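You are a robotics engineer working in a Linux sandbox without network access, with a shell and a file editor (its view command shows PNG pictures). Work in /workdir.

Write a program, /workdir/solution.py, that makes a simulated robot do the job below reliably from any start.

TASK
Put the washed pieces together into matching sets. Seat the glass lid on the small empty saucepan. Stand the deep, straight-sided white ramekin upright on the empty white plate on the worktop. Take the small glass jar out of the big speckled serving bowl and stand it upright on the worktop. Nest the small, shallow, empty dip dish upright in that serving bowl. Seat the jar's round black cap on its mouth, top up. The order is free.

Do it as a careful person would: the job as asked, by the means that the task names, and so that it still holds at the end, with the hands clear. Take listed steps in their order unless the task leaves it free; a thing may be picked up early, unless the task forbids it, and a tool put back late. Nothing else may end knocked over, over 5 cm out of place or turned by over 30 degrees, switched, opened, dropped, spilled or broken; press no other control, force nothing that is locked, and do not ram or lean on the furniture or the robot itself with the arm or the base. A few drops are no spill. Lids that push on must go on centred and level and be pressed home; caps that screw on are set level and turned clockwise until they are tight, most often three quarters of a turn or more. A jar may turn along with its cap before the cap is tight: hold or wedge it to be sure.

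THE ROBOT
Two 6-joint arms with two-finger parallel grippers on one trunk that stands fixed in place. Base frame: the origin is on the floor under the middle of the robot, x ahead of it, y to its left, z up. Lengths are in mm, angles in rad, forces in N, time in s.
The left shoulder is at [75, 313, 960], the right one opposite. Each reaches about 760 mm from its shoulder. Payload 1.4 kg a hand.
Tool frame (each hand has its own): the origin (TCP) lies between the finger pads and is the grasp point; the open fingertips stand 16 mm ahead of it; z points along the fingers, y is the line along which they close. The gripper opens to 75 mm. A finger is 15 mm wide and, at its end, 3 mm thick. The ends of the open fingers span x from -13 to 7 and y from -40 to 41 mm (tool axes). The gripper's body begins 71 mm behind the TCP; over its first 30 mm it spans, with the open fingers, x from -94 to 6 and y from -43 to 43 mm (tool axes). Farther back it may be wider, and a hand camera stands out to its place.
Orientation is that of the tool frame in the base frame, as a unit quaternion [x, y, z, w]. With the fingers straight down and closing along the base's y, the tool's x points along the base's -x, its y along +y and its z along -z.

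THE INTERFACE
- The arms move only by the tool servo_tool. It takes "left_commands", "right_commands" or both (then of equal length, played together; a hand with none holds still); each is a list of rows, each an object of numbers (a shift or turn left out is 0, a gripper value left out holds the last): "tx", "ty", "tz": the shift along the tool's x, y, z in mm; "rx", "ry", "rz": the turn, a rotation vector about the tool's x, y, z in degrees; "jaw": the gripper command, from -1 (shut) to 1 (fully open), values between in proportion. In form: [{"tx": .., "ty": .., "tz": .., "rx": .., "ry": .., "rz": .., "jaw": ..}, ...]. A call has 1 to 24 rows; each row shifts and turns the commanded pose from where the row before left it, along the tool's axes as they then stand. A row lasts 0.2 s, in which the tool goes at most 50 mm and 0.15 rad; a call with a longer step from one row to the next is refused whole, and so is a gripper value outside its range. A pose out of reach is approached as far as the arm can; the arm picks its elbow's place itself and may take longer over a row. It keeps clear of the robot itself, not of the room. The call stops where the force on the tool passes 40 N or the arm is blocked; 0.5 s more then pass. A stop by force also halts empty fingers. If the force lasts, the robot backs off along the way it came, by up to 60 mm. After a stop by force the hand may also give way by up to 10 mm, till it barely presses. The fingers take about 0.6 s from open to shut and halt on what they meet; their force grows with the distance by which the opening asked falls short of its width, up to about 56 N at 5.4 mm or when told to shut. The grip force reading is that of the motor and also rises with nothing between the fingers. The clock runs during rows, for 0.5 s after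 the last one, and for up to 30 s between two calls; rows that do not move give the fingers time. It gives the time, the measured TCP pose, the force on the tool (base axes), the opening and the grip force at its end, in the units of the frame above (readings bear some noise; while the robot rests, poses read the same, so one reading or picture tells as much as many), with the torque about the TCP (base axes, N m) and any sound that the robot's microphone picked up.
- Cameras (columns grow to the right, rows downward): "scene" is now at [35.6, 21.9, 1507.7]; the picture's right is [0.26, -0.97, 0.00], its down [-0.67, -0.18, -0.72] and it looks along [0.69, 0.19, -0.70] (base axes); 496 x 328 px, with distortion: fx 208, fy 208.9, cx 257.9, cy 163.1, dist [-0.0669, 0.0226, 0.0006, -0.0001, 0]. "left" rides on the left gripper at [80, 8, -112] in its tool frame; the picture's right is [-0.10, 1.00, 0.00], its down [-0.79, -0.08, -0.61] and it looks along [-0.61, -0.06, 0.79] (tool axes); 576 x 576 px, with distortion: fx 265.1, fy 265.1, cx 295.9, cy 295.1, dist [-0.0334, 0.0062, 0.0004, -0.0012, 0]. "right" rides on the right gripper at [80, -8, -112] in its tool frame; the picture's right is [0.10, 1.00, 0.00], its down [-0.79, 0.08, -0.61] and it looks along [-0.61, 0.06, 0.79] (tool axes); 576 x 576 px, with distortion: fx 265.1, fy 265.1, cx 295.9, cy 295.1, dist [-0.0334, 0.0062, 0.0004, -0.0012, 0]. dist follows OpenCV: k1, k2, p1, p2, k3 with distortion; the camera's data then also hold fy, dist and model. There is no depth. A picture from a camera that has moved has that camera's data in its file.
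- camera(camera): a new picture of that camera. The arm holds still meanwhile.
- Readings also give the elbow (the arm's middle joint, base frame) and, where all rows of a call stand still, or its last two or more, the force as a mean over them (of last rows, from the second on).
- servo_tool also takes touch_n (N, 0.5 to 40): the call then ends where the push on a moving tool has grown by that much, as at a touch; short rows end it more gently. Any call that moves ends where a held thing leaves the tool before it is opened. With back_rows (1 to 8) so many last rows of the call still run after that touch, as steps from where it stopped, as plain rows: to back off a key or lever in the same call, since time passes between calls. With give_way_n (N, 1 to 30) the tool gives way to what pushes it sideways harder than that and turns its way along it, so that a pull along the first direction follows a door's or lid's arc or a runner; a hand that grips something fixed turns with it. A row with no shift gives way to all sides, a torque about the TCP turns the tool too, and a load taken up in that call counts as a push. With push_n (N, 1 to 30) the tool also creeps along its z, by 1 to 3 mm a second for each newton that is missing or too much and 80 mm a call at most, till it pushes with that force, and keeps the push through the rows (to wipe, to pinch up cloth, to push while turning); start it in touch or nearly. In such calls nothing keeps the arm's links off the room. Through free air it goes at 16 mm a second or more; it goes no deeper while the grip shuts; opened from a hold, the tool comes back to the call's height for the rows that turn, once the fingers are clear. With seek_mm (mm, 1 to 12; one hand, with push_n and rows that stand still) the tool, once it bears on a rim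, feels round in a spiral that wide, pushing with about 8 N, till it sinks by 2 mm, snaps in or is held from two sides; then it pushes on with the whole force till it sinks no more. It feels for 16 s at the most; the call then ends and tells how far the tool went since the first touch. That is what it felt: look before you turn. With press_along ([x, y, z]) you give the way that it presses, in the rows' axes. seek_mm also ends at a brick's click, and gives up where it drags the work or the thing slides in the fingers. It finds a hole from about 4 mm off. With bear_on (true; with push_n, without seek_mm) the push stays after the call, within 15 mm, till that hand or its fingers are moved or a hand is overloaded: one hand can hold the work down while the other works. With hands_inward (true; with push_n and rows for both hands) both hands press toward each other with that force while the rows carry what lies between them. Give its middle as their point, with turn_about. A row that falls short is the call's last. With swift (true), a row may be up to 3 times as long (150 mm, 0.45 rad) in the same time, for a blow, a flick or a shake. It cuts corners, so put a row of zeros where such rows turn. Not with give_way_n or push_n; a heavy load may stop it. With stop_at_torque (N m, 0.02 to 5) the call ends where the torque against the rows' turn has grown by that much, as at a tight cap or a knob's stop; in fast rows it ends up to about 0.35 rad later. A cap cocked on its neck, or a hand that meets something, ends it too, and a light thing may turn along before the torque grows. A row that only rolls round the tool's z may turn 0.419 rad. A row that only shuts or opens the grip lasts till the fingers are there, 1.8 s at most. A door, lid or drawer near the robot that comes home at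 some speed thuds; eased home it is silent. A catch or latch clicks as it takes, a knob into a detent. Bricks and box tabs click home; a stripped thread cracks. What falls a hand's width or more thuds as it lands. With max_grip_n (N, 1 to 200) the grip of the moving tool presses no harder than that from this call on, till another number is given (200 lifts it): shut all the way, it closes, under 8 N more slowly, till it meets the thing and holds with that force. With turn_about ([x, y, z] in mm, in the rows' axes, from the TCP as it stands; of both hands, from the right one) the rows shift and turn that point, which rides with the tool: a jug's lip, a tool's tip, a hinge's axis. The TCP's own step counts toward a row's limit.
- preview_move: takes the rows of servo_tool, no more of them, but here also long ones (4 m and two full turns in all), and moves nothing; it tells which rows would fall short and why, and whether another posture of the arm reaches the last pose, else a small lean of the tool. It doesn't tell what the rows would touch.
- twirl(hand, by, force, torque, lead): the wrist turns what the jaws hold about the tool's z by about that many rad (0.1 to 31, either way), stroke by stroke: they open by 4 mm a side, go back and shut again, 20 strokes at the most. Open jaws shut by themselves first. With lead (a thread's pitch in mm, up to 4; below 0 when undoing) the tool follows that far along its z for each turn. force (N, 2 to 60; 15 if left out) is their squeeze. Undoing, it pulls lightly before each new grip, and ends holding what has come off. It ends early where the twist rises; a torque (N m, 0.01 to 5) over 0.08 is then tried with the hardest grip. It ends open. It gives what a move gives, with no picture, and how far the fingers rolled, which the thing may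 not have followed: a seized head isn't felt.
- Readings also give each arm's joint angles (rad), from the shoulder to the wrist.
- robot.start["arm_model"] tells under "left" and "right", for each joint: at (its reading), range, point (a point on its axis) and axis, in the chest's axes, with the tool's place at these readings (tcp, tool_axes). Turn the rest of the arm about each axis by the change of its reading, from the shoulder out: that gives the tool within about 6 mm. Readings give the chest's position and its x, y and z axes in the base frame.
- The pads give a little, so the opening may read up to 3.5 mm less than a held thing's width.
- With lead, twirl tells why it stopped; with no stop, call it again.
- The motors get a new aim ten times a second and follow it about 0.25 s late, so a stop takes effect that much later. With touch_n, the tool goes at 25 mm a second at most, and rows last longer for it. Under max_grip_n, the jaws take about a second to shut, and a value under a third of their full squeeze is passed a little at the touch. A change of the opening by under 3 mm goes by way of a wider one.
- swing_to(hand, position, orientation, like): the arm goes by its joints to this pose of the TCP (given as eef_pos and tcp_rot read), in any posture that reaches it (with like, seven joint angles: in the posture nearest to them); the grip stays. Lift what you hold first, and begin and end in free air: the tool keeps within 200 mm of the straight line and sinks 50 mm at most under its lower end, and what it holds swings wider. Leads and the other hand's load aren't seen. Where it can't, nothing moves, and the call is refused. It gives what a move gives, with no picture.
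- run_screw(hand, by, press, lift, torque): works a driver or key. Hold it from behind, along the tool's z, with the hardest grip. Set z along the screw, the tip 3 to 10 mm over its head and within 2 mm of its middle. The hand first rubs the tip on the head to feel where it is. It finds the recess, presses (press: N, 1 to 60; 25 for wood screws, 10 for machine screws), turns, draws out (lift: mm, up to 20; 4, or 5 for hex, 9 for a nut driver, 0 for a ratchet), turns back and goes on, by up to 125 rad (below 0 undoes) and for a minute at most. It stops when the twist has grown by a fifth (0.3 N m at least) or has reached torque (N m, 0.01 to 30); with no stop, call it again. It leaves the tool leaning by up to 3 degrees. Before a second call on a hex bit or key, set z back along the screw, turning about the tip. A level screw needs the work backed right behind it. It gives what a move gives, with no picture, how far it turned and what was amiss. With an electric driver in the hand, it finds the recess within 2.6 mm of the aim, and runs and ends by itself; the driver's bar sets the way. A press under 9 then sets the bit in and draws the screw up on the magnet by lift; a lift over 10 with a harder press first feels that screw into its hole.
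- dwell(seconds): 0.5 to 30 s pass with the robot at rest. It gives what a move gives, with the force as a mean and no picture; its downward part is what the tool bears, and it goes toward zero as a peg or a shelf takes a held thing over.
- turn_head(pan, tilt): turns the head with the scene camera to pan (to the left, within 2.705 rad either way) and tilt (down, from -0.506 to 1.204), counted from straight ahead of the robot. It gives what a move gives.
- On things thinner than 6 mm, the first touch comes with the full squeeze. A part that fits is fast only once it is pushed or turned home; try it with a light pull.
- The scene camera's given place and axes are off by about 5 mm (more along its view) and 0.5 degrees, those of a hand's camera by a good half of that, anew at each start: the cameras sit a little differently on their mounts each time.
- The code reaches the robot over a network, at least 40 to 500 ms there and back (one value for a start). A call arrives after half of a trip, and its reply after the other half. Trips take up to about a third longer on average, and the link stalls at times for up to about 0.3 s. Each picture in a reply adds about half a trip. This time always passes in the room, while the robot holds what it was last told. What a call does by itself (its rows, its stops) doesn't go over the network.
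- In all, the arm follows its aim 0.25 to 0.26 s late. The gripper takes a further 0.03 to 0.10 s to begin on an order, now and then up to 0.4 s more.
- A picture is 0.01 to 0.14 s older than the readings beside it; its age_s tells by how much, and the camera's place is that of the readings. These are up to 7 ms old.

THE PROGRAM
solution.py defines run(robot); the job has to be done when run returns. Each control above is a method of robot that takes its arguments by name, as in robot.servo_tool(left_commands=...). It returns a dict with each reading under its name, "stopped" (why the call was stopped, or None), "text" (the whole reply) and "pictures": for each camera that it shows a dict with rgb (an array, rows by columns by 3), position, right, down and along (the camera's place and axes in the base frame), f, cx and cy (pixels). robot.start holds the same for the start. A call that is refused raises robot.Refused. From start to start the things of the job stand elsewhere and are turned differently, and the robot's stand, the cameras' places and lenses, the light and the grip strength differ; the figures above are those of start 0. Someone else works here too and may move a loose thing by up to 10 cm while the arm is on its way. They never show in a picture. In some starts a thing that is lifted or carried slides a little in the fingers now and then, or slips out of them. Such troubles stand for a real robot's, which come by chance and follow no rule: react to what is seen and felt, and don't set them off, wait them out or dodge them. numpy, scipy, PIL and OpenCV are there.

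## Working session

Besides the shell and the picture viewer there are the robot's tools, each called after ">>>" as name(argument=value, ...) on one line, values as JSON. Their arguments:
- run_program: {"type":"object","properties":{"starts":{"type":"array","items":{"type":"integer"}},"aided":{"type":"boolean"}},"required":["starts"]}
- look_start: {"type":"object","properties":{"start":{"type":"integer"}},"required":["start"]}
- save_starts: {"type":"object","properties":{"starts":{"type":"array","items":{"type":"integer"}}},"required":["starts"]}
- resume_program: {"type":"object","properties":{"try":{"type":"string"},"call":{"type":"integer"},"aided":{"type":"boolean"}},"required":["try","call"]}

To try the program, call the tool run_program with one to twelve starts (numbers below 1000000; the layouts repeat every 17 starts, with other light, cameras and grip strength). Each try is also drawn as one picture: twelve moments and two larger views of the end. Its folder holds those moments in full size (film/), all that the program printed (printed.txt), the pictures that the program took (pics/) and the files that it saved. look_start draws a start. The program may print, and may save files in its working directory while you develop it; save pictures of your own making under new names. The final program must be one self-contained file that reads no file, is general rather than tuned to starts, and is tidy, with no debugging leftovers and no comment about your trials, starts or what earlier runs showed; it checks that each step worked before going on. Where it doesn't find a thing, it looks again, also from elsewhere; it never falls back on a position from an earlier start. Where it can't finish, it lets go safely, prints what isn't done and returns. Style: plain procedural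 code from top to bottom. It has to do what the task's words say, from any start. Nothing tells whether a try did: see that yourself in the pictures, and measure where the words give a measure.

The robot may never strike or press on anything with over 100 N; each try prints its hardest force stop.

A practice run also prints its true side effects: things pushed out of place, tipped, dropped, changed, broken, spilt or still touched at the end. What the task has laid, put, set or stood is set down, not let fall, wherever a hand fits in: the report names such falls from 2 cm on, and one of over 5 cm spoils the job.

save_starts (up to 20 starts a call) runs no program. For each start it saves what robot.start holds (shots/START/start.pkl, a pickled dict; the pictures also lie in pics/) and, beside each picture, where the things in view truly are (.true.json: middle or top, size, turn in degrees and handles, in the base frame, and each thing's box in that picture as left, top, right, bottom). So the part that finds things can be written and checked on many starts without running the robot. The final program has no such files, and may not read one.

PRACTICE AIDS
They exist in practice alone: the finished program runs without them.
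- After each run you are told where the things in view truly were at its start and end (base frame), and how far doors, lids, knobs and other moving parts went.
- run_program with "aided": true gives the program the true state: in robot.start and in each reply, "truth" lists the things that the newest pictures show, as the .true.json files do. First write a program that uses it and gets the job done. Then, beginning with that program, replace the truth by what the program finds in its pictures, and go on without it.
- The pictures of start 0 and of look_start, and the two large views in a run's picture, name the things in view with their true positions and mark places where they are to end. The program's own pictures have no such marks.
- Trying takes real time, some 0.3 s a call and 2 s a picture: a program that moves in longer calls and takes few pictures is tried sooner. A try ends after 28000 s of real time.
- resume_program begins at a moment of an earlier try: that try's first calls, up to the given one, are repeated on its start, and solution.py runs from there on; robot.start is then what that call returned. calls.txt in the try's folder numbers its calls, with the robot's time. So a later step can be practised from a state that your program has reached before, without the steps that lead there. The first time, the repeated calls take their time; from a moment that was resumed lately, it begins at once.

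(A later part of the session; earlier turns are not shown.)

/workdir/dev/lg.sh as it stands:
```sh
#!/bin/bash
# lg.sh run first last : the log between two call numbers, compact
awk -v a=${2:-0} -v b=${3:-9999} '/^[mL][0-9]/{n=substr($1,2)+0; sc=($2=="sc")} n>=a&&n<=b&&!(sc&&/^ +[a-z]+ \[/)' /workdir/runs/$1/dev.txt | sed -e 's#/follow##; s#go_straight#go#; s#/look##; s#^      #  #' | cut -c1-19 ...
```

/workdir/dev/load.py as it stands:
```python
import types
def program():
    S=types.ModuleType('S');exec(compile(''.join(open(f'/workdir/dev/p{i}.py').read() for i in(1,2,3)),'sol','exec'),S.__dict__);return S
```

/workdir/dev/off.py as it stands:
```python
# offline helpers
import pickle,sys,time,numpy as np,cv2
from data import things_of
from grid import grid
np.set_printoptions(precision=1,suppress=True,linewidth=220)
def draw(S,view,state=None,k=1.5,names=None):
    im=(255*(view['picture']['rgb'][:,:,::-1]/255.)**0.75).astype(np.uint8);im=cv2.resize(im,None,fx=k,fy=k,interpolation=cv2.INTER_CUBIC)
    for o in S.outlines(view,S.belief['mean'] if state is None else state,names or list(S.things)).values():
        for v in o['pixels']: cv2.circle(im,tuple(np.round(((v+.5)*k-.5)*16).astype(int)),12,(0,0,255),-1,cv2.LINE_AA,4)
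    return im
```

```bash
cd /workdir/dev; head -c 29000 p3.py
```

```text
# ---------------------------------------------------------------- room for the hand

def along_line(corners, gap=5):
    corners = np.array(corners, float)
    run = np.r_[0, np.cumsum(norm(np.diff(corners, axis=0), axis=1))]
    steps = np.linspace(0, run[-1], int(run[-1] / gap) + 2)
    return np.stack([np.interp(steps, run, column) for column in corners.T], 1)


def hand_balls(hand, opening, load=None, grip=None):
    """Balls (x, y, z, radius, 1 where they may come close to the work) that cover the hand and its load."""
    x, _, z = along_line(PAD).T
    thickness = np.interp(-z, [-8, 15, 53], [2.7, 6.3, 23])
    balls = [np.c_[x, side * (opening / 2 + out * thickness), z, 0 * z, z > -20]
             for side in (-1, 1) for out in (0, 1)]
    camera = (87, 8.7 * SIDE[hand], -121)
    body = [(-94, -43, -71), (6, -43, -71), (6, 43, -71), (6, 43, -101), (6, -43, -101), (6, -43, -71),
            (6, 43, -71), (-94, 43, -71)]
    for points, radius in ((along_line(body, 8), 0), (along_line([(-15, 0, -122), camera]), 8), ([camera], 19)):
        balls.append(np.c_[points, np.tile((radius, 0), (len(points), 1))])
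    if load:
        shape = shapes[load]
        points = np.vstack([ring(r, z, 24) for r, z in zip(shape['r'][1:6], shape['z'][1:6])])
        balls.append(np.c_[carry_points(grip, points), np.tile((0, 1), (len(points), 1))])
    return np.vstack(balls)


def obstacles(*without):
    return {name: inv(thing_pose(name)) for name, thing in things.items()
            if not thing['hand'] and name not in without and thing['on'] not in without}


def clearance(tool, balls, standing, work=()):
    """The least gap from the balls to the standing things and the worktop. The work may be touched."""
    points, radius, free = carry_points(tool, balls[:, :3]), balls[:, 3], 100 * balls[:, 4]
    above, before = points[:, 2] - TOP, worktop['front'] - 10 - points[:, 0]
    gaps = [np.maximum(above, before) - radius + free * ('worktop' in work)]
    for name, back in standing.items():
        if norm(carry_points(back, tool[:3, 3])[:2]) < shapes[name]['radius'] + 220:
            gaps.append(distance(shapes[name], carry_points(back, points)) - radius + free * (name in work))
    return np.min(gaps)


# ---------------------------------------------------------------- moving

def joints_for(hand, tool):
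    """The joint angles that bring the tool to a true pose, and the span that this needs."""
    joints, span = inverse(hand, tool @ inv(offset((hand, 'tool')) @ offset((hand, 'flex'))))
    return joints - belief['mean'][SLOT[hand, 'joints']], span


def raised(hand, tool, lift, longest=509):
    """A pose lifted, and drawn toward the shoulder as far as the arm's length asks for."""
    tool = frame((0, 0, lift)) @ tool
    for _ in range(4):
        joints, span = joints_for(hand, tool)
        if span < longest + .3:
            break
        tool = frame(1.1 * (longest - span) * np.array([np.cos(joints[0]), np.sin(joints[0]), 0])) @ tool
    return tool


def between(start, end, count):
    """Poses on the straight way from one pose to another, without the first."""
    change = twist(inv(start) @ end)
    return [start @ frame(share * change[:3], share * change[3:]) for share in np.arange(1, count + 1) / count]


def joint_path(hand, poses):
    return [np.clip(joints_for(hand, pose)[0], LOWEST, HIGHEST) for pose in poses]


def send(robot, hand, aims, pace, opening=None, rest=1, **limits):
    """Plays a list of commanded joint angles in calls that start and end softly."""
    arm = arms[hand]
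    aims = np.array([arm['aim'], *aims])
    poses = [forward(hand, aim) for aim in aims]
    steps = [twist(inv(a) @ b) for a, b in zip(poses, poses[1:])]
    run = np.r_[0, np.cumsum([max(norm(step[:3]) / pace, norm(step[3:]) / .11) + 1e-6 for step in steps])]
    calls = int(np.ceil(run[-1] / 20))
    eased = np.cumsum(np.convolve(np.ones(int(np.ceil(run[-1] / calls))), np.ones(3)))
    for call in range(calls):
        marks = (call + np.r_[0, eased] / eased[-1]) * run[-1] / calls
        path = np.stack([np.interp(marks, run, column) for column in aims.T], 1)
        poses = [forward(hand, aim) for aim in path]
        steps = [twist(inv(a) @ b) for a, b in zip(poses, poses[1:])] + [np.zeros(6)] * rest
        rows = [dict(zip(('tx', 'ty', 'tz', 'rx', 'ry', 'rz'), map(float, [*step[:3], *np.degrees(step[3:])])))
                for step in steps]
        if opening is not None:
            rows[0]['jaw'] = opening / 37.5 - 1
            arm['wide'] = opening or arm['wide']
        reply = robot.servo_tool(**{hand + '_commands': rows}, **limits)
        read(reply)
        arm['aim'] = path[-1]
        if reply['stopped'] or 'out of reach' in reply['text']:
            arm.update(aim=arm['joints'].copy(), way=np.zeros(6), sag=np.zeros(6))
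            raise Setback(f"the {hand} arm stopped: {reply['stopped'] or 'out of reach'}", None)


def bearing(hand, joints, weight):
    """What has to be commanded beyond the joint angles to bear a weight."""
    heights = [forward(hand, joints + change)[2, 3] for change in 1e-3 * np.eye(6)]
    return weight * GIVE * 1e3 * (heights - forward(hand, joints)[2, 3])


def follow(robot, hand, path, pace=30, opening=None, **limits):
    """Moves through joint angles. A joint that turns round is first commanded across its friction and play."""
    arm = arms[hand]
    aim, motor, link = arm['aim'], arm['joints'], arm['joints'] + arm['slack']
    aims = []
    for goal in path:
        moving = abs(goal - link) > .0012
        way = np.where(moving, np.sign(goal - link), arm['way'])
        load = bearing(hand, goal, WEIGHTS[held_by(hand)])
        aim = aim + FRICTION * (way - arm['way']) + load - arm['sag']
        aims.append(aim)
        step = moving * (goal + PLAY * way - motor)
        aim, motor, link = aim + step, motor + step, np.where(moving, goal, link)
        arm.update(way=way, sag=load)
        aims.append(aim)
    arm['due'] = motor
    send(robot, hand, aims, pace, opening, **limits)


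def go_straight(robot, hand, goal, pace=10):
    change = twist(inv(tool_pose(hand)) @ goal)
    count = 1 + int(max(norm(change[:3]) / 15, norm(change[3:]) / .15))
    follow(robot, hand, joint_path(hand, between(tool_pose(hand), goal, count)), pace)


def miss(hand, goal):
    """How far the tool is from a pose: sideways and in height."""
    error = (tool_pose(hand) - goal)[:3, 3]
    return norm(error[:2]), abs(error[2])


def settle(robot, hand, goal, sideways=1.5, height=2.5):
    for _ in range(4):
        if np.all(np.less(miss(hand, goal), (sideways, height))):
            break
        go_straight(robot, hand, goal)


def travel(robot, hand, goal, opening=None):
    """Goes up, across and down to a pose, no higher than it takes to pass all things."""
    start, load, standing = tool_pose(hand), held_by(hand), obstacles()
    balls = hand_balls(hand, max(arms[hand]['opening'], opening or 0), load, load and inv(start) @ thing_pose(load))
    margin = 18 if arms[hand]['known'] else 40
    for height in np.arange(min(start[2, 3], goal[2, 3]), TOP + 290, 12):
        up, down = (joint_path(hand, [raised(hand, pose, lift) for lift in
                                      np.linspace(0, max(height - pose[2, 3], 0), 6)]) for pose in (start, goal))
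        across = np.linspace(up[-1], down[-1], 16)
        gaps = [clearance(tool_pose(hand, joints=joints), balls, standing) for joints in across]
        if min(gaps) >= margin:
            break
    if height > start[2, 3] + 3:
        follow(robot, hand, up[1:], 16)
    follow(robot, hand, across[1:], 24 if load else 36, opening)
    if height > goal[2, 3] + 3:
        follow(robot, hand, down[-2::-1], 16)


def park_pose(hand):
    return tool_frame((230, 560 * SIDE[hand], 1080), 55 * SIDE[hand], 25)


def is_parked(hand):
    return max(miss(hand, park_pose(hand))) < 40


def park(robot, hand):
    if not is_parked(hand):
        travel(robot, hand, park_pose(hand), None if held_by(hand) else 75)


def leave_start(robot, hand):
    """Brings a hand from wherever it starts up and out of the head's view."""
    start = tool_pose(hand)
    poses = between(start, frame((-20, 0, max(980 - start[2, 3], 0))) @ start, 4)
    poses += between(poses[-1], park_pose(hand), 10)
    follow(robot, hand, joint_path(hand, poses), 36, 75)


# ---------------------------------------------------------------- choosing grasps and places

def holds(name):
    """The ways to hold a piece, as (cost, pose of the tool in the piece's axes)."""
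    radius, height, depth, _, _, tilts, lean = PINCHES[name]
    found = []
    for tilt in tilts:
        tilted = tool_frame((0, 0, 0), 0, tilt)
        pinch = np.array([-2., 0, 4])
        if depth:
            x, _, z = carry_points(tilted, along_line(PAD, 1)).T
            under = x[z < z.min() + depth + min(depth, 6) * bool(radius)]
            pinch = carry_points(inv(tilted), np.array([(under.min() + under.max()) / 2, 0, z.min() + depth]))
        for side in (-1, 1) if radius else (0,):
            hold = tool_frame((0, side * radius, height), 0, tilt, -side * lean) @ frame(-pinch)
            found.append((((tilt - 25) / 20) ** 2, hold))
    return found


def pose_cost(hand, tool, balls, standing, work):
    """What speaks against working at a pose: a stretched arm, a bent wrist, little room there and above."""
    joints, span = joints_for(hand, frame((0, 0, 12)) @ tool)
    if span > 510 or np.any(joints < LOWEST + .02) or np.any(joints > HIGHEST - .02):
        return np.inf
    gap = min(clearance(raised(hand, tool, lift), balls, standing, work) for lift in (0, 25, 60))
    if gap < 3:
        return np.inf
    return (max(span - 485, 0) / 10) ** 2 + (max(22 - gap, 0) / 6) ** 2 + 1.5 * (joints[4] ** 2 + joints[5] ** 2)


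def best_pose(hand, hold, spots, balls, standing, work, now=None):
    """The cheapest (cost, tool pose, spot) for a hold over all headings and spots, keeping near a present pose."""
    best = (np.inf, None, None)
    facing = np.arctan2(-hold[0, 1], hold[1, 1])
    for penalty, spot in spots:
        x, y = (spot - shoulder(hand))[:2]
        headings = np.arctan2(y, x) + np.radians([0, -15, 15, -30, 30, -45, 45, -65, 65])
        present = None if now is None else np.arctan2(-now[0, 1], now[1, 1])
        for heading in headings if now is None else [present, *headings]:
            tool = frame(spot, (0, 0, heading - facing)) @ hold
            cost = penalty + (3 if now is not None and heading != present else 0)
            if cost < best[0]:
                best = min(best, (cost + pose_cost(hand, tool, balls, standing, work), tool, spot), key=lambda b: b[0])
    return best


def slanted_pose(hand, name, hold, spots, seat, slants, now=None):
    """The cheapest (cost, tool pose) that stands a held piece on one of the spots, upright or a little slanted."""
    balls, standing = hand_balls(hand, PINCHES[name][3], name, inv(hold)), obstacles(name)
    facing = frame(turn=(0, 0, np.arctan2(-hold[0, 1], hold[1, 1])))
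    best = (np.inf, None)
    for slant in slants:
        for turn in carry_points(facing, ring(slant, 0, 4 if slant else 1)):
            if 100 * slant < best[0]:
                leant = frame((0, 0, slant * shapes[name]['r'][1]), turn) @ hold
                cost, tool, _ = best_pose(hand, leant, spots, balls, standing, (seat, 'worktop'), now)
                best = min(best, (cost + 100 * slant, tool), key=lambda option: option[0])
    return best


def screwing_holds(holder):
    """In the jar's axes, how one hand holds it from the front, and in the cap's, the other's clockwise stroke."""
    facing = -30 * SIDE[holder]
    headings = facing + 82 * SIDE[holder] + STROKE * np.linspace(.5, -.5, 9)
    return (tool_frame((0, 0, 27), facing, 85) @ frame((0, 0, -4)),
            [tool_frame((0, 0, 7), heading, 30) @ frame((2, 0, -8)) for heading in headings])


def screwing_cost(holder, place):
    """What speaks against screwing the cap on with the jar at a place."""
    hold, stroke = screwing_holds(holder)
    standing, turner, mouth = obstacles('jar', 'cap'), OTHER[holder], frame(place + (0, 0, SEATS['cap'][1]))
    return (pose_cost(holder, frame(place) @ hold, hand_balls(holder, 75), standing, ('worktop',))
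            + max(pose_cost(turner, mouth @ end, hand_balls(turner, REGRIP), standing, ()) for end in stroke[::8]))


def crowding(name, places):
    """What speaks against standing a piece at places that are near other things."""
    gap = np.min([norm((places - place_of(other))[:, :2], axis=1) - shapes[other]['radius'] - shapes[name]['radius']
                  for other in obstacles(name)], axis=0)
    return np.where(gap > 15, (np.maximum(90 - gap, 0) / 20) ** 2, np.inf)


def stretch(hand, places):
    return (np.maximum(norm((places - shoulder(hand))[..., :2], axis=-1) - 450, 0) / 50) ** 2


def cheapest(costs, places):
    return [(costs[i] - costs.min(), places[i]) for i in np.argsort(costs)[:4] if costs[i] < np.inf]


def goal_spots(name):
    """Where a piece is to end, as (cost, place), and what it will rest on."""
    if name == 'jar':
        places = grid([worktop['front'] + 60], np.arange(-240, 241, 15), TOP)[0]
        costs = crowding(name, places) + [min(screwing_cost(hand, place) for hand in SIDE) for place in places]
        for other in {'jar', 'cap'} & set(things):
            costs += np.min([stretch(hand, places) + stretch(hand, place_of(other)) for hand in SIDE], axis=0)
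        return cheapest(costs, places), 'worktop'
    seat, height, _ = SEATS[name]
    middle = place_of(seat) + (0, 0, height)
    shifts = ring(12, 0, 6) if name in ('ramekin', 'dish') else []
    return [(0, middle)] + [(4, middle + shift) for shift in shifts], seat


def choose_grasp(name, favourite=None):
    """The hand and the hold that serve best both where the piece stands and where it is to go."""
    spots, seat = goal_spots(name)
    best = (np.inf, None, None)
    for slant in SLANTS[name]:
        for hand in SIDE:
            balls = hand_balls(hand, PINCHES[name][3])
            for cost, hold in holds(name):
                cost += 2 * (favourite not in (None, hand))
                if cost < best[0]:
                    cost += slanted_pose(hand, name, hold, spots, seat, [slant])[0]
                if cost < best[0]:
                    more, tool, _ = best_pose(hand, hold, [(0, place_of(name))], balls, obstacles(), (name, 'worktop'))
                    best = min(best, (cost + more, hand, tool), key=lambda option: option[0])
        if best[1]:
            return best[1], frame(-place_of(name)) @ best[2]
    raise Setback(f'no hand can bring the {name} to its place', None)


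# ---------------------------------------------------------------- picking up and setting down

def top_of(name):
    """The height of a standing thing with what is on it."""
    return max(place_of(one)[2] + shapes[one]['height'] for one in things if name in (one, things[one]['on']))


def headroom(name, tool):
    """How far the tool has to rise for the fingers to clear a standing piece."""
    return top_of(name) - carry_points(tool, PAD)[:, 2].min() + 10


def view_pose(hand, name, like):
    """A pose above a piece from which the hand's camera sees all of it, turned about as a given pose is."""
    top = place_of(name)
    top[2] = max(top_of(one) for one in (name, things[name]['on']) if one in things) + 45
    heading, tilt = np.degrees([np.arctan2(-like[0, 1], like[1, 1]), np.arccos(-like[2, 2])])
    return raised(hand, tool_frame(top, heading, min(tilt, 45)) @ frame((0, 0, -45)), 0)


def inspect(robot, hand, name, like):
    travel(robot, hand, view_pose(hand, name, like), 75)
    look(robot, hand, name)


def set_fingers(robot, hand, opening, **limits):
    send(robot, hand, [arms[hand]['aim']], 10, opening, 2, **limits)


def release(robot, hand):
    """Takes all push and pull off the arm, then opens the fingers as wide as they came."""
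    send(robot, hand, [arms[hand]['joints']], 6)
    arms[hand].update(way=np.zeros(6), sag=np.zeros(6))
    set_fingers(robot, hand, arms[hand]['wide'])


def rise(robot, hand, lift):
    start = tool_pose(hand)
    follow(robot, hand, joint_path(hand, [raised(hand, start, part) for part in np.linspace(5, lift, 6)]), 10)


def is_gripped(hand, name):
    least, most = PINCHES[name][4]
    return least < arms[hand]['opening'] < most


def straddle(robot, hand, name, grasp, opening):
    """Brings the open fingers down around a piece by sight."""
    def goal(lift=0):
        return raised(hand, frame(place_of(name)) @ grasp, lift, 511)

    above = headroom(name, goal())
    travel(robot, hand, goal(above + 12), opening)
    go_straight(robot, hand, goal(above))
    look(robot, hand, name)
    settle(robot, hand, goal(above), 2, 4)
    go_straight(robot, hand, goal())
    if (tool_pose(hand) @ arms[hand]['mount'])[2, 3] > TOP + 10:
        look(robot, hand, name)
    settle(robot, hand, goal(), 2, 2.5)


def pinch(robot, hand, name, force=200):
    set_fingers(robot, hand, 0, max_grip_n=force)
    if not is_gripped(hand, name):
        raise Setback(f'the fingers did not close on the {name}', None)


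def find_grasp(robot, name):
    """Looks at a piece from close by with the hand that suits it best. Gives that hand and its grasp."""
    hand = None
    for _ in range(3):
        chosen, grasp = choose_grasp(name, hand)
        if chosen == hand:
            return hand, grasp
        if hand:
            park(robot, hand)
        hand = chosen
        loosen(.6 * SHIFT, name)
        inspect(robot, hand, name, grasp)
    raise Setback(f'no hand suits the {name}', None)


def pick_up(robot, hand, name, grasp):
    """Takes a piece and lifts it a little. A piece that slips meanwhile is put back."""
    radius, height, _, opening, *_ = PINCHES[name]
    straddle(robot, hand, name, grasp, opening)
    before, seat = thing_pose(name), things[name]['on']
    pinch(robot, hand, name)
    start, width = tool_pose(hand), arms[hand]['opening']
    grip = inv(start) @ before
    beside = carry_points(grip, np.array([0, 0, height]))[1]
    grip[1, 3] += np.sign(beside) * radius - beside
    for rider in [one for one in things if things[one]['on'] == name]:
        del things[rider]
    things[name].update(hand=hand, grip=grip, on=None)
    forget(name, spread=[2, 1, 2, .06, .04, .04] if radius else [1.5, 1, 1.5, .015, .02, .015])
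    try:
        go_straight(robot, hand, raised(hand, start, 35, 511))
        if arms[hand]['opening'] < max(width - 4, EMPTY):
            raise Setback(f'the {name} slipped', None)
        look(robot, hand, name)
    except Setback:
        if arms[hand]['opening'] > EMPTY:
            go_straight(robot, hand, start, 4)
        release(robot, hand)
        set_standing(name, before[:3, 3], seat)
        raise


def level_pose(hand, name, spots, seat, now=None):
    """The tool pose that stands the held piece on one of the spots, as upright as reach and room allow."""
    pose = thing_pose(name)
    hold = frame(turn=np.cross(pose[:3, 2], (0, 0, 1))) @ frame(-pose[:3, 3]) @ tool_pose(hand)
    tool = slanted_pose(hand, name, hold, spots, seat, SLANTS[name], now)[1]
    if tool is None:
        raise Setback(f'the {name} cannot be brought to the {seat} as it is held', None)
    return tool


def lower(robot, hand, goal):
    """Lowers the tool to a pose, then leans on lightly until something bears the load."""
    arm = arms[hand]
    go_straight(robot, hand, goal, 4)
    for _ in range(4):
        height = tool_pose(hand)[2, 3]
        follow(robot, hand, [arm['joints'] + arm['slack'] + bearing(hand, arm['joints'], -1.2)], 4)
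        if height - 2.5 < tool_pose(hand)[2, 3] < goal[2, 3] + 3:
            break


def rest_height(name, seat):
    return TOP if seat == 'worktop' else place_of(seat)[2] + SEATS[name][1]


def let_go(robot, hand, name, seat):
    """Opens the fingers and draws the hand up and away from a piece that has been set down."""
    place = place_of(name)
    release(robot, hand)
    place[2] = rest_height(name, seat)
    set_standing(name, place, None if seat == 'worktop' else seat, [3, 3, 3, .1, .1, .002])
    if name == 'cap':
        worktop['capped'] = seat == 'jar'
    rise(robot, hand, headroom(name, tool_pose(hand)) + 10)


def set_down(robot, hand, name):
    """Carries the held piece over its seat, aligns it by sight, lowers it until it sits, and lets go."""
    spots, seat = goal_spots(name)
    both = (name,) if seat == 'worktop' else (name, seat)
    within, hover = ALIGNING[name]

    def goal(now):
        return level_pose(hand, name, spots if seat == 'worktop' else goal_spots(name)[0], seat, now)

    wall = 0 if seat == 'worktop' else top_of(seat) - rest_height(name, seat)
    travel(robot, hand, raised(hand, goal(None), max(45, wall + 20)))
    loosen(.5 * SHIFT, *both[1:])
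    look(robot, hand, *both)
    travel(robot, hand, raised(hand, goal(tool_pose(hand)), 45))
    for _ in range(4):
        for _ in range(4):
            over = raised(hand, goal(tool_pose(hand)), hover, 511)
            go_straight(robot, hand, over)
            settle(robot, hand, over, .8 * within, hover / 3)
            look(robot, hand, *both)
            final = goal(tool_pose(hand))
            if miss(hand, final)[0] < within:
                break
        lower(robot, hand, final)
        look(robot, hand, *both)
        if (tool_pose(hand) - goal(tool_pose(hand)))[2, 3] < LIMITS[name][1]:
            break
        rise(robot, hand, 10)
    let_go(robot, hand, name, seat)
    inspect(robot, hand, name, tool_pose(hand))


def put_aside(robot, hand, name):
    """Sets a held piece down on the nearest clear part of the worktop."""
    places = grid(worktop['front'] + shapes[name]['radius'] + np.arange(30, 200, 15),
                  worktop['right'] + shapes[name]['radius'] + np.arange(40, 640, 15), TOP).reshape(-1, 3)
    spots = cheapest(crowding(name, places) + stretch(hand, places) + norm(places - place_of(name), axis=1) / 200, places)
    try:
        goal = level_pose(hand, name, spots, 'worktop')
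    except Setback:
        goal = frame(spots[0][1] - place_of(name)) @ tool_pose(hand)
    travel(robot, hand, raised(hand, goal, 45))
    lower(robot, hand, goal)
    let_go(robot, hand, name, 'worktop')


# ---------------------------------------------------------------- screwing the cap on

def turn_cap(robot, hand, push):
    """Turns the pinched cap clockwise by one stroke, with a light push. Tells whether it resisted."""
    start, middle = tool_pose(hand), place_of('cap')
    poses = [frame(middle, (0, 0, -turn)) @ frame(-middle) @ start for turn in np.radians(np.linspace(0, STROKE, 9))]
    path = [joints + bearing(hand, joints, -push) for joints in joint_path(hand, poses)]
    try:
        follow(robot, hand, path, 10, stop_at_torque=TIGHT)
    except Setback as setback:
        if 'torque' not in setback.args[0]:
            raise
        return True
    return arms[hand]['moment'] > .8 * TIGHT


def tighten(robot):
    """Holds the jar with one hand and turns its cap with the other, until two strokes in a row meet resistance."""
    holder = min(SIDE, key=lambda hand: screwing_cost(hand, place_of('jar')))
    turner, (hold, stroke) = OTHER[holder], screwing_holds(holder)
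    loosen(.5 * SHIFT, 'jar', 'cap')
    inspect(robot, holder, 'cap', hold)
    straddle(robot, holder, 'jar', hold, 75)
    pinch(robot, holder, 'jar')
    loosen(.3 * SHIFT, 'jar', 'cap')
    inspect(robot, turner, 'cap', stroke[0])
    straddle(robot, turner, 'cap', stroke[0], REGRIP)
    resisted = 0
    for count in range(9):
        pinch(robot, turner, 'cap', 25)
        resisted = resisted + 1 if turn_cap(robot, turner, 2.5 if count < 5 else 7) else 0
        release(robot, turner)
        loosen(.4 * SHIFT, 'jar', 'cap')
        loosen([0, 0, 1, .01, .01, 0], 'cap')
        if resisted == 2:
            worktop['tight'] = True
            break
        go_straight(robot, turner, frame(place_of('cap')) @ stroke[0])
        look(robot, turner, 'cap')
        settle(robot, turner, frame(place_of('cap')) @ stroke[0], 2, 2.5)
    rise(robot, turner, headroom('cap', tool_pose(turner)) + 30)
    park(robot, turner)
    release(robot, holder)
    rise(robot, holder, headroom('jar', tool_pose(holder)) + 10)
    inspect(robot, holder, 'cap', tool_pose(holder))


# ---------------------------------------------------------------- the job

def search(robot):
    """Finds all things: with the head, then with the head turned, then with the hands' cameras."""
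    pan, tilt = robot.start['head pan, tilt']
    search_scene(robot)
    for turn, nod in ((-.4, .15), (.15, .25), (0, 0)):
        if len(things) < len(PROFILES):
            robot.turn_head(pan=pan + turn, tilt=tilt + nod)
            search_scene(robot)
    if 'front' not in worktop:
        return
    places = [(worktop['front'] + 60, worktop['right'] + y, TOP) for y in (140, 340, 540)]
    for place in places + [place_of(name) for name in ('bowl', 'plate') if name in things]:
        hand = min(SIDE, key=lambda hand: norm(place - shoulder(hand)))
        if len(things) < len(PROFILES) and not held_by(hand):
            x, y, _ = place - shoulder(hand)
            over = raised(hand, tool_frame(place, np.degrees(np.arctan2(y, x)), 30), 165)
            travel(robot, hand, over, 75)
            look(robot, hand)
            find_missing(take_view(robot, hand))
            park(robot, hand)


def is_done(step):
    """Whether a piece has been seen from close by to sit as it should; or whether the cap is tight."""
    if step == 'screwing':
        return worktop['tight'] and is_done('cap')
    if step not in things or things[step]['hand'] or not things[step]['checked']:
        return False
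    pose, on = thing_pose(step), things[step]['on']
    aside, proud, tilt = LIMITS[step]
    if pose[2, 2] < np.cos(tilt):
        return False
    if step == 'jar':
        return on is None and (worktop['tight'] or min(screwing_cost(hand, pose[:3, 3]) for hand in SIDE) < np.inf)
    return (on == SEATS[step][0] and on in things and norm((pose[:3, 3] - place_of(on))[:2]) < aside
            and pose[2, 3] - rest_height(step, on) < proud)


def is_due(step):
    """Whether a step is still to be taken, and can be now."""
    if worktop['tight'] and step in ('jar', 'cap', 'screwing'):
        return False
    if step == 'screwing':
        return is_done('cap') and is_done('jar')
    if step not in things or is_done(step):
        return False
    if step == 'dish' and 'jar' in things and things['jar']['on'] or step == 'cap' and not is_done('jar'):
        return False
    return step == 'jar' or SEATS[step][0] in things


def move(robot, name):
    """Brings a piece to its place, unless a close look shows that it is there. Follows a seat that was moved."""
    hand, grasp = find_grasp(robot, name)
    if is_done(name):
        return
    pick_up(robot, hand, name, grasp)
    try:
        set_down(robot, hand, name)
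    except Setback as setback:
        seat = setback.args[1]
        if seat in (None, name) or not held_by(hand):
            raise
        park(robot, hand)
        lose(seat)
        search(robot)
        if seat not in things:
            raise
        set_down(robot, hand, name)


def free_hand(robot, hand):
    """Sets down what a hand still holds, opens it and lifts it above all things."""
    read(robot.dwell(seconds=.5))
    name = held_by(hand)
    if name and arms[hand]['opening'] > EMPTY:
        put_aside(robot, hand, name)
    elif name:
        del things[name]
    release(robot, hand)
    rise(robot, hand, max(TOP + 140 - tool_pose(hand)[2, 3], 10))


def recover(robot):
    """Brings both hands back to their parking places, empty; the upper one goes first."""
    for hand in sorted(SIDE, key=lambda hand: -tool_pose(hand)[2, 3]):
        for _ in range(3):
            try:
                if held_by(hand) or not is_parked(hand):
                    free_hand(robot, hand)
                    park(robot, hand)
            except Setback as setback:
                print(f'Setback on the way back: {setback.args[0]}.')


def run(robot):
    begin(robot.start)
    tries = dict.fromkeys(('lid', 'ramekin', 'jar', 'dish', 'cap', 'screwing'), 0)
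    for hand in SIDE:
        leave_start(robot, hand)
    for _ in range(5 * len(tries)):
        try:
            search(robot)
            step = next((step for step in tries if tries[step] < 4 and is_due(step)), None)
            if step is None:
                break
            tries[step] += 1
            if step == 'screwing':
                tighten(robot)
            else:
                move(robot, step)
            for hand in SIDE:
                park(robot, hand)
        except Setback as setback:
            why, missed = setback.args
            print(f'Setback: {why}.')
            recover(robot)
            lose(missed)
    undone = [step f
```

```bash
cd /workdir/dev; tail -c +29001 p3.py
```

```text
or step in tries if not is_done(step)]
    print('Not done: ' + ', '.join(undone) + '.' if undone else 'All pieces are in place and the cap is tight.')
```

```bash
cd /workdir/dev; ./lg.sh 016_start10 0 60; cat show.py; ls ../runs
```

```text
m1 t4 l leave_start [230 561 1078] short[-0.3 1.3 -1.8] F[-2 -4 -5] o74.9/0
m2 t8 r leave_start [229 -560 1078] short[-1.3 -0.4 -2.5] F[-0 2 -3] o74.9/0
L3 sc search/search_scene/search_scene d6/0.1 bow 0.71/87 pla 0.81/35 pan 0.63/78 lid 0.66/126 jar 0.52/29 cap 0.83/12 ram 0.62/60 dis 0.68/42
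m4 t14 l move/find_grasp/inspect/travel [267 619 1211] short[-0.5 -3.5 -1.3] F[-1 -2 -5] o74.9/0
m5 t19 l move/find_grasp/inspect/travel [428 57 1184] short[0.9 -2.0 5.6] F[-4 4 -4] o74.9/0
m6 t23 l move/find_grasp/inspect/travel [442 49 1031] short[-1.2 2.4 -3.7] F[3 -4 2] o74.9/0
L7 le move/find_grasp/inspect/look d5/7.8 lid* 0.70/302 gain [226] MOVED | lid [470.8 36.1 900.1] t0.0 err[-0.2 -10.9 0.1] tt0
m8 t27 l move/pick_up/straddle/travel [467 37 989] short[-0.1 -1.0 -0.4] F[2 -2 -1] o74.9/0
m9 t29 l move/pick_up/straddle/go [467 38 977] short[0.0 0.4 -0.4] F[1 -0 2] o74.9/0
L10 le move/pick_up/straddle/look d4/0.3 lid* 0.60/271 gain [-26] | lid [470.3 36.5 900.0] t0.0 err[-0.7 -10.5 0.0] tt0
m11 t31 l move/pick_up/straddle/settle/go [467 38 976] short[0.3 0.3 -1.4] F[3 -2 -0] o74.9/0
m12 t34 l move/pick_up/straddle/go [466 37 951] short[-0.8 -0.8 0.8] F[0 0 3] o74.9/0
m13 t36 l move/pick_up/pinch/set_fingers [465 37 951] short[-1.3 -0.6 0.9] F[-0 1 0] o40.0/60
m14 t39 l move/pick_up/go [465 36 983] short[0.7 0.1 -3.4] F[-0 0 -6] o40.0/61
L15 le move/pick_up/look d4/1.0 bow 0.24/29 lid* 0.73/225 gain [3] | lid [468.5 37.4 929.0] t1.5 err[-0.8 -9.0 -0.1] tt1
m16 t42 l move/set_down/travel [465 38 1029] short[-0.2 -0.2 0.5] F[0 1 -6] o40.0/59
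m17 t46 l move/set_down/travel [730 25 1087] short[-0.8 3.2 4.8] F[-11 3 -6] o40.0/60
L18 le move/set_down/look d2/0.5 pan* 0.70/203 lid* 0.69/225 gain [0 -0] | lid [734.2 24.9 1037.9] t0.7 err[-3.1 -6.9 -0.1] tt0 | pan [739.3 16.7 899.9] t0.0 err[9.4 -11.3 -2.2] tt0
m19 t49 l move/set_down/travel [734 18 1082] short[-0.7 -0.5 -0.0] F[-9 4 -4] o40.0/60
m20 t51 l move/set_down/go [736 16 1047] short[1.5 -2.2 -7.0] F[10 -4 -1] o40.0/60
m21 t53 l move/set_down/settle/go [736 19 1048] short[1.3 1.1 -5.0] F[8 -3 -2] o40.0/60
L22 le move/set_down/look d0/0.2 pan* 0.44/112 lid* 0.45/77 gain [2 -1] | lid [740.7 18.2 996.8] t0.5 err[-3.1 -6.0 1.8] tt0 | pan [737.7 16.8 899.9] t0.0 err[7.7 -11.2 -2.2] tt0
m23 t56 l move/set_down/go [732 19 1053] short[-1.0 0.2 -0.9] F[6 -2 -3] o40.0/60
L24 le move/set_down/look d0/0.2 pla 0.16/16 pan* 0.31/122 lid* 0.36/166 gain [29 23] MOVED | lid [752.0 11.5 1005.1] t6.7 err[8.7 -10.3 5.9] tt0 | pan [770.8 35.4 899.9] t0.0 err[40.8 7.4 -
m25 t59 l move/park/travel [730 17 1089] short[-2.1 -1.1 12.9] F[-10 4 -5] o40.0/60
m27 t69 l move/park/travel [231 565 1081] short[1.3 4.6 1.4] F[2 2 -1] o40.0/60
L28 sc move/search/search_scene/search_scene d1/0.1 bow 0.71/87 pla 0.81/35 jar 0.52/29 cap 0.83/12 ram 0.64/60 dis 0.69/42 pan 0.65/78
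m30 t80 l move/set_down/travel [723 21 1090] short[-3.5 -2.1 -3.7] F[-15 7 -8] o40.0/60
L31 le move/set_down/look d1/0.3 lid* 0.51/305 pan* 0.70/211 gain [-14 -32] | lid [740.7 12.6 1034.7] t2.8 err[11.7 -10.4 -4.3] tt2 | pan [735.0 18.1 900.0] t0.0 err[5.0 -9.9 -2.1] tt0
m32 t84 l move/set_down/travel [718 24 1089] short[0.0 0.0 2.3] F[-3 1 -6] o40.0/60
m33 t86 l move/set_down/go [720 24 1047] short[0.9 -0.8 -11.7] F[9 -4 0] o40.0/60
m34 t88 l move/set_down/settle/go [720 25 1056] short[0.8 0.4 -2.5] F[10 -4 -1] o40.0/60
L35 le move/set_down/look d1/0.1 lid* 0.55/293 pan* 0.44/332 gain [15 6] | lid [735.5 17.7 1000.2] t0.5 err[10.7 -13.3 -0.8] tt5 | pan [734.8 18.3 900.0] t0.0 err[4.8 -9.7 -2.2] tt0
m36 t91 l move/set_down/lower/go [719 27 1045] short[0.6 1.5 2.9] F[10 -4 -2] o40.0/60
m37 t94 l move/set_down/lower [719 27 1042] short[0.9 -1.9 8.6] F[-1 1 -3] o40.0/60
m38 t96 l move/set_down/lower [719 26 1043] short[1.7 0.5 12.4] F[6 -3 1] o40.0/60
L39 le move/set_down/look d0/0.2 bow 0.22/4 lid* 0.58/141 pan* 0.77/133 gain [-46 35] MOVED | lid [735.9 19.7 985.4] t0.4 err[12.1 -12.4 -4.6] tt4 | pan [726.8 22.2 900.0] t0.0 err[-3.2 -5.8
m40 t100 l move/set_down/let_go/release [720 27 1042] short[1.2 -0.5 12.0] F[-10 4 -3] o40.0/60
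m41 t102 l move/set_down/let_go/release/set_fingers [720 27 1043] short[1.4 -1.3 12.6] F[4 -1 1] o74.9/0
m42 t104 l move/set_down/let_go/rise [719 27 1075] short[-0.6 1.0 0.9] F[-9 2 -3] o74.9/0
m43 t107 l move/set_down/inspect/travel [537 98 1122] short[-1.7 -0.0 0.9] F[6 -2 4] o74.9/0
L44 le move/set_down/inspect/look d4/0.3 lid* 0.63/207 jar 0.45/28 gain [0] | lid [732.7 20.8 987.4] t2.8 err[8.8 -12.1 -2.7] tt4
m45 t112 l park/travel [229 561 1081] short[-1.5 1.3 1.0] F[2 2 3] o74.9/0
L46 sc search/search_scene/search_scene d1/0.1 bow 0.72/87 pla 0.81/35 lid 0.57/100 jar 0.49/29 cap 0.83/12 ram 0.64/60 dis 0.70/42 pan 0.56/46
m47 t118 l move/find_grasp/inspect/travel [542 92 1122] short[0.1 -3.4 -0.0] F[-5 2 -3] o74.9/0
L48 le move/find_grasp/inspect/look d1/0.2 lid* 0.61/214 gain [-0] | lid [729.4 23.1 987.9] t3.2 err[5.7 -9.8 -2.1] tt4
m49 t122 l move/pick_up/straddle/travel [725 25 1077] short[0.1 0.6 -0.4] F[0 -1 2] o74.9/0
m50 t124 l move/pick_up/straddle/go [728 26 1059] short[2.0 0.9 -6.3] F[6 -2 1] o74.9/0
L51 le move/pick_up/straddle/look d2/0.3 lid* 0.58/92 gain [-19] | lid [730.6 21.7 987.5] t3.2 err[7.0 -11.1 -2.6] tt4
m52 t127 l move/pick_up/straddle/settle/go [726 21 1070] short[-0.9 -2.1 5.2] F[-8 4 -3] o74.9/0
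m53 t128 l move/pick_up/straddle/settle/go [726 24 1059] short[-0.3 0.7 -5.4] F[-8 3 -1] o74.9/0
m54 t130 l move/pick_up/straddle/settle/go [727 24 1066] short[-0.2 0.2 1.5] F[-7 3 -2] o74.9/0
m55 t132 l move/pick_up/straddle/go [727 22 1038] short[0.4 -0.5 0.6] F[2 -1 2] o74.9/0
L56 le move/pick_up/straddle/look d1/0.0 lid* 0.57/50 gain [-1] | lid [730.9 22.4 987.4] t3.3 err[7.3 -10.5 -2.7] tt4
m57 t135 l move/pick_up/straddle/settle/go [728 24 1035] short[1.3 -0.2 -3.0] F[8 -4 1] o74.9/0
m58 t137 l move/pick_up/straddle/settle/go [726 25 1037] short[-0.8 0.5 -1.2] F[8 -3 -0] o74.9/0
m59 t139 l move/pick_up/pinch/set_fingers [726 24 1036] short[-1.3 -0.4 -1.5] F[2 -2 -1] o39.5/60
m60 t142 l move/pick_up/go [725 26 1075] short[-0.7 2.3 3.8] F[-9 3 -5] o39.5/60
from off import *
from load import program
import copy
S=program();S.shapes.update({n:S.make_shape(p) for n,p in S.PROFILES.items()})
def restore(e):
    for t,s in zip((S.belief,S.arms,S.things,S.worktop),copy.deepcopy(e['state'])):t.clear();t.update(s)
    return S.make_view(e['camera'],dict(e['picture'],rgb=cv2.imdecode(e['picture']['rgb'],1)))
def logs(run):return {e['n']:e for e in pickle.load(open(f'/workdir/runs/{run}/log.pkl','rb')) if 'state' in e}
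if __name__=='__main__':
    ims=[];k=1.2;cols=3
    for a in sys.argv[1:]:
        if a.startswith('k='):k=float(a[2:])
        elif a.startswith('c='):cols=int(a[2:])
        elif '_' in a:L=logs(a)
        else:
            e=L[int(a)];v=restore(e);im=draw(S,v,e['result']['mean'],k)[:int(400*k)];cv2.putText(im,a,(5,20),0,.7,(0,255,255),2);ims.append(im)
    grid(ims,'/tmp/a.png',min(cols,len(ims)))
002_start11
003_start0
004_start0
005_start15
005_start3
005_start8
006_start14
006_start6
007_start1
007_start15
008_start15
009_start1
009_start15
009_start3
010_start15
011_start0
011_start3
011_start5
011_start8
012_start3
013_start3
014_start3
015_start8
016_start0
016_start10
016_start6
```

```bash
cd /workdir/dev; export OMP_NUM_THREADS=1; python show.py 016_start10 18 22 24
```

```text
(no output)
```

View /tmp/a.png

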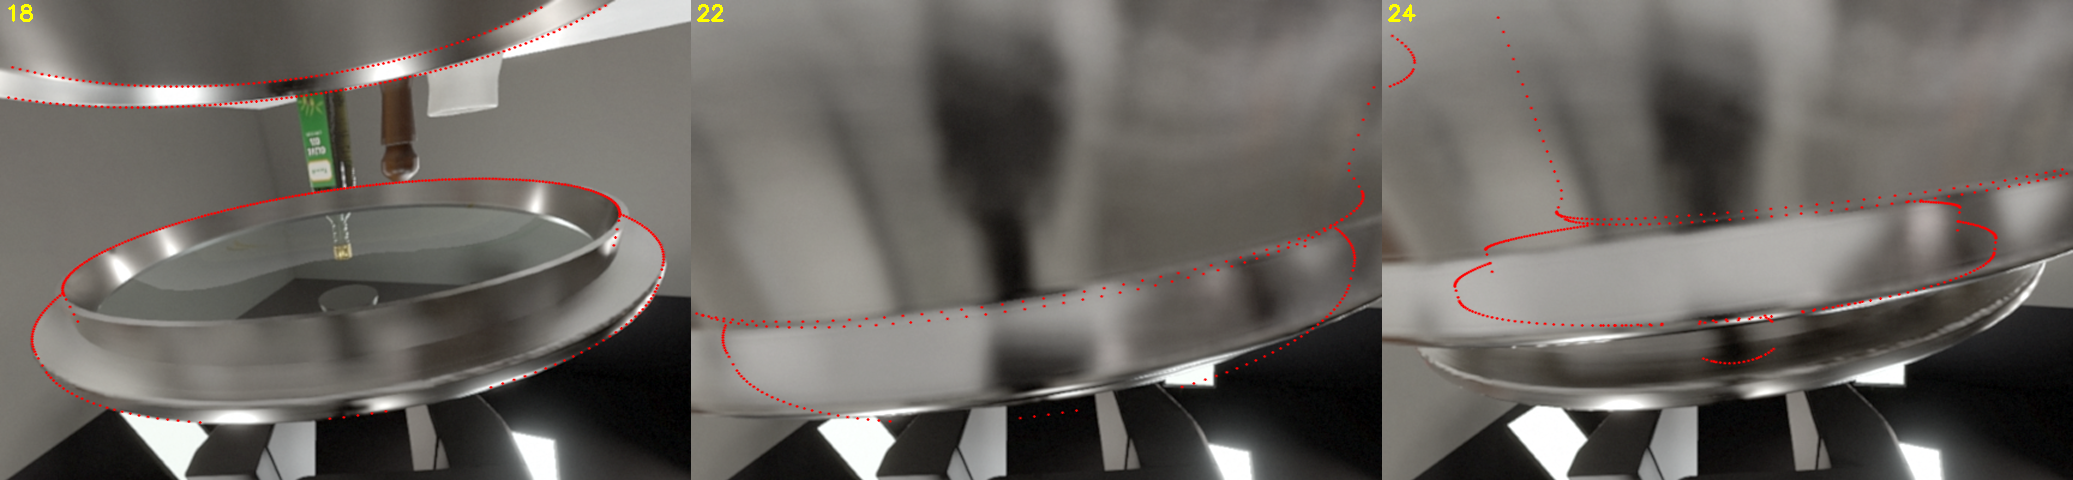

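```bash
cd /workdir/dev; export OMP_NUM_THREADS=1; python show.py k=1.1 016_start10 15 31 35 39 44 48; sed -n 3,12p ../runs/016_start10/dev.txt | cut -c1-150
```

```text
L3 sc search/search_scene/search_scene d6/0.1 bow 0.71/87 pla 0.81/35 pan 0.63/78 lid 0.66/126 jar 0.52/29 cap 0.83/12 ram 0.62/60 dis 0.68/42
      bowl [684.9 -443.2 900.0] t0.0 err[4.9 -18.2 0.5] tt0
      plate [685.5 -217.6 900.0] t0.0 err[5.5 -12.6 -0.0] tt0
      pan [736.1 17.4 900.0] t0.0 err[6.1 -10.6 -2.2] tt0
      lid [473.2 37.1 900.0] t0.0 err[2.2 -9.9 0.0] tt0
      jar [694.1 -445.7 907.0] t0.0 err[14.1 -20.7 -0.0] tt0
      cap [503.2 -171.6 900.0] t0.0 err[3.2 -11.6 0.2] tt0
      ramekin [483.6 -262.3 900.0] t0.0 err[4.6 -11.3 -0.0] tt0
      dish [447.8 -497.0 900.0] t0.0 err[1.8 -16.0 -0.0] tt0
m4 t14 l move/find_grasp/inspect/travel/follow [267 619 1211] short[-0.5 -3.5 -1.3] F[-1 -2 -5] o74.9/0
```

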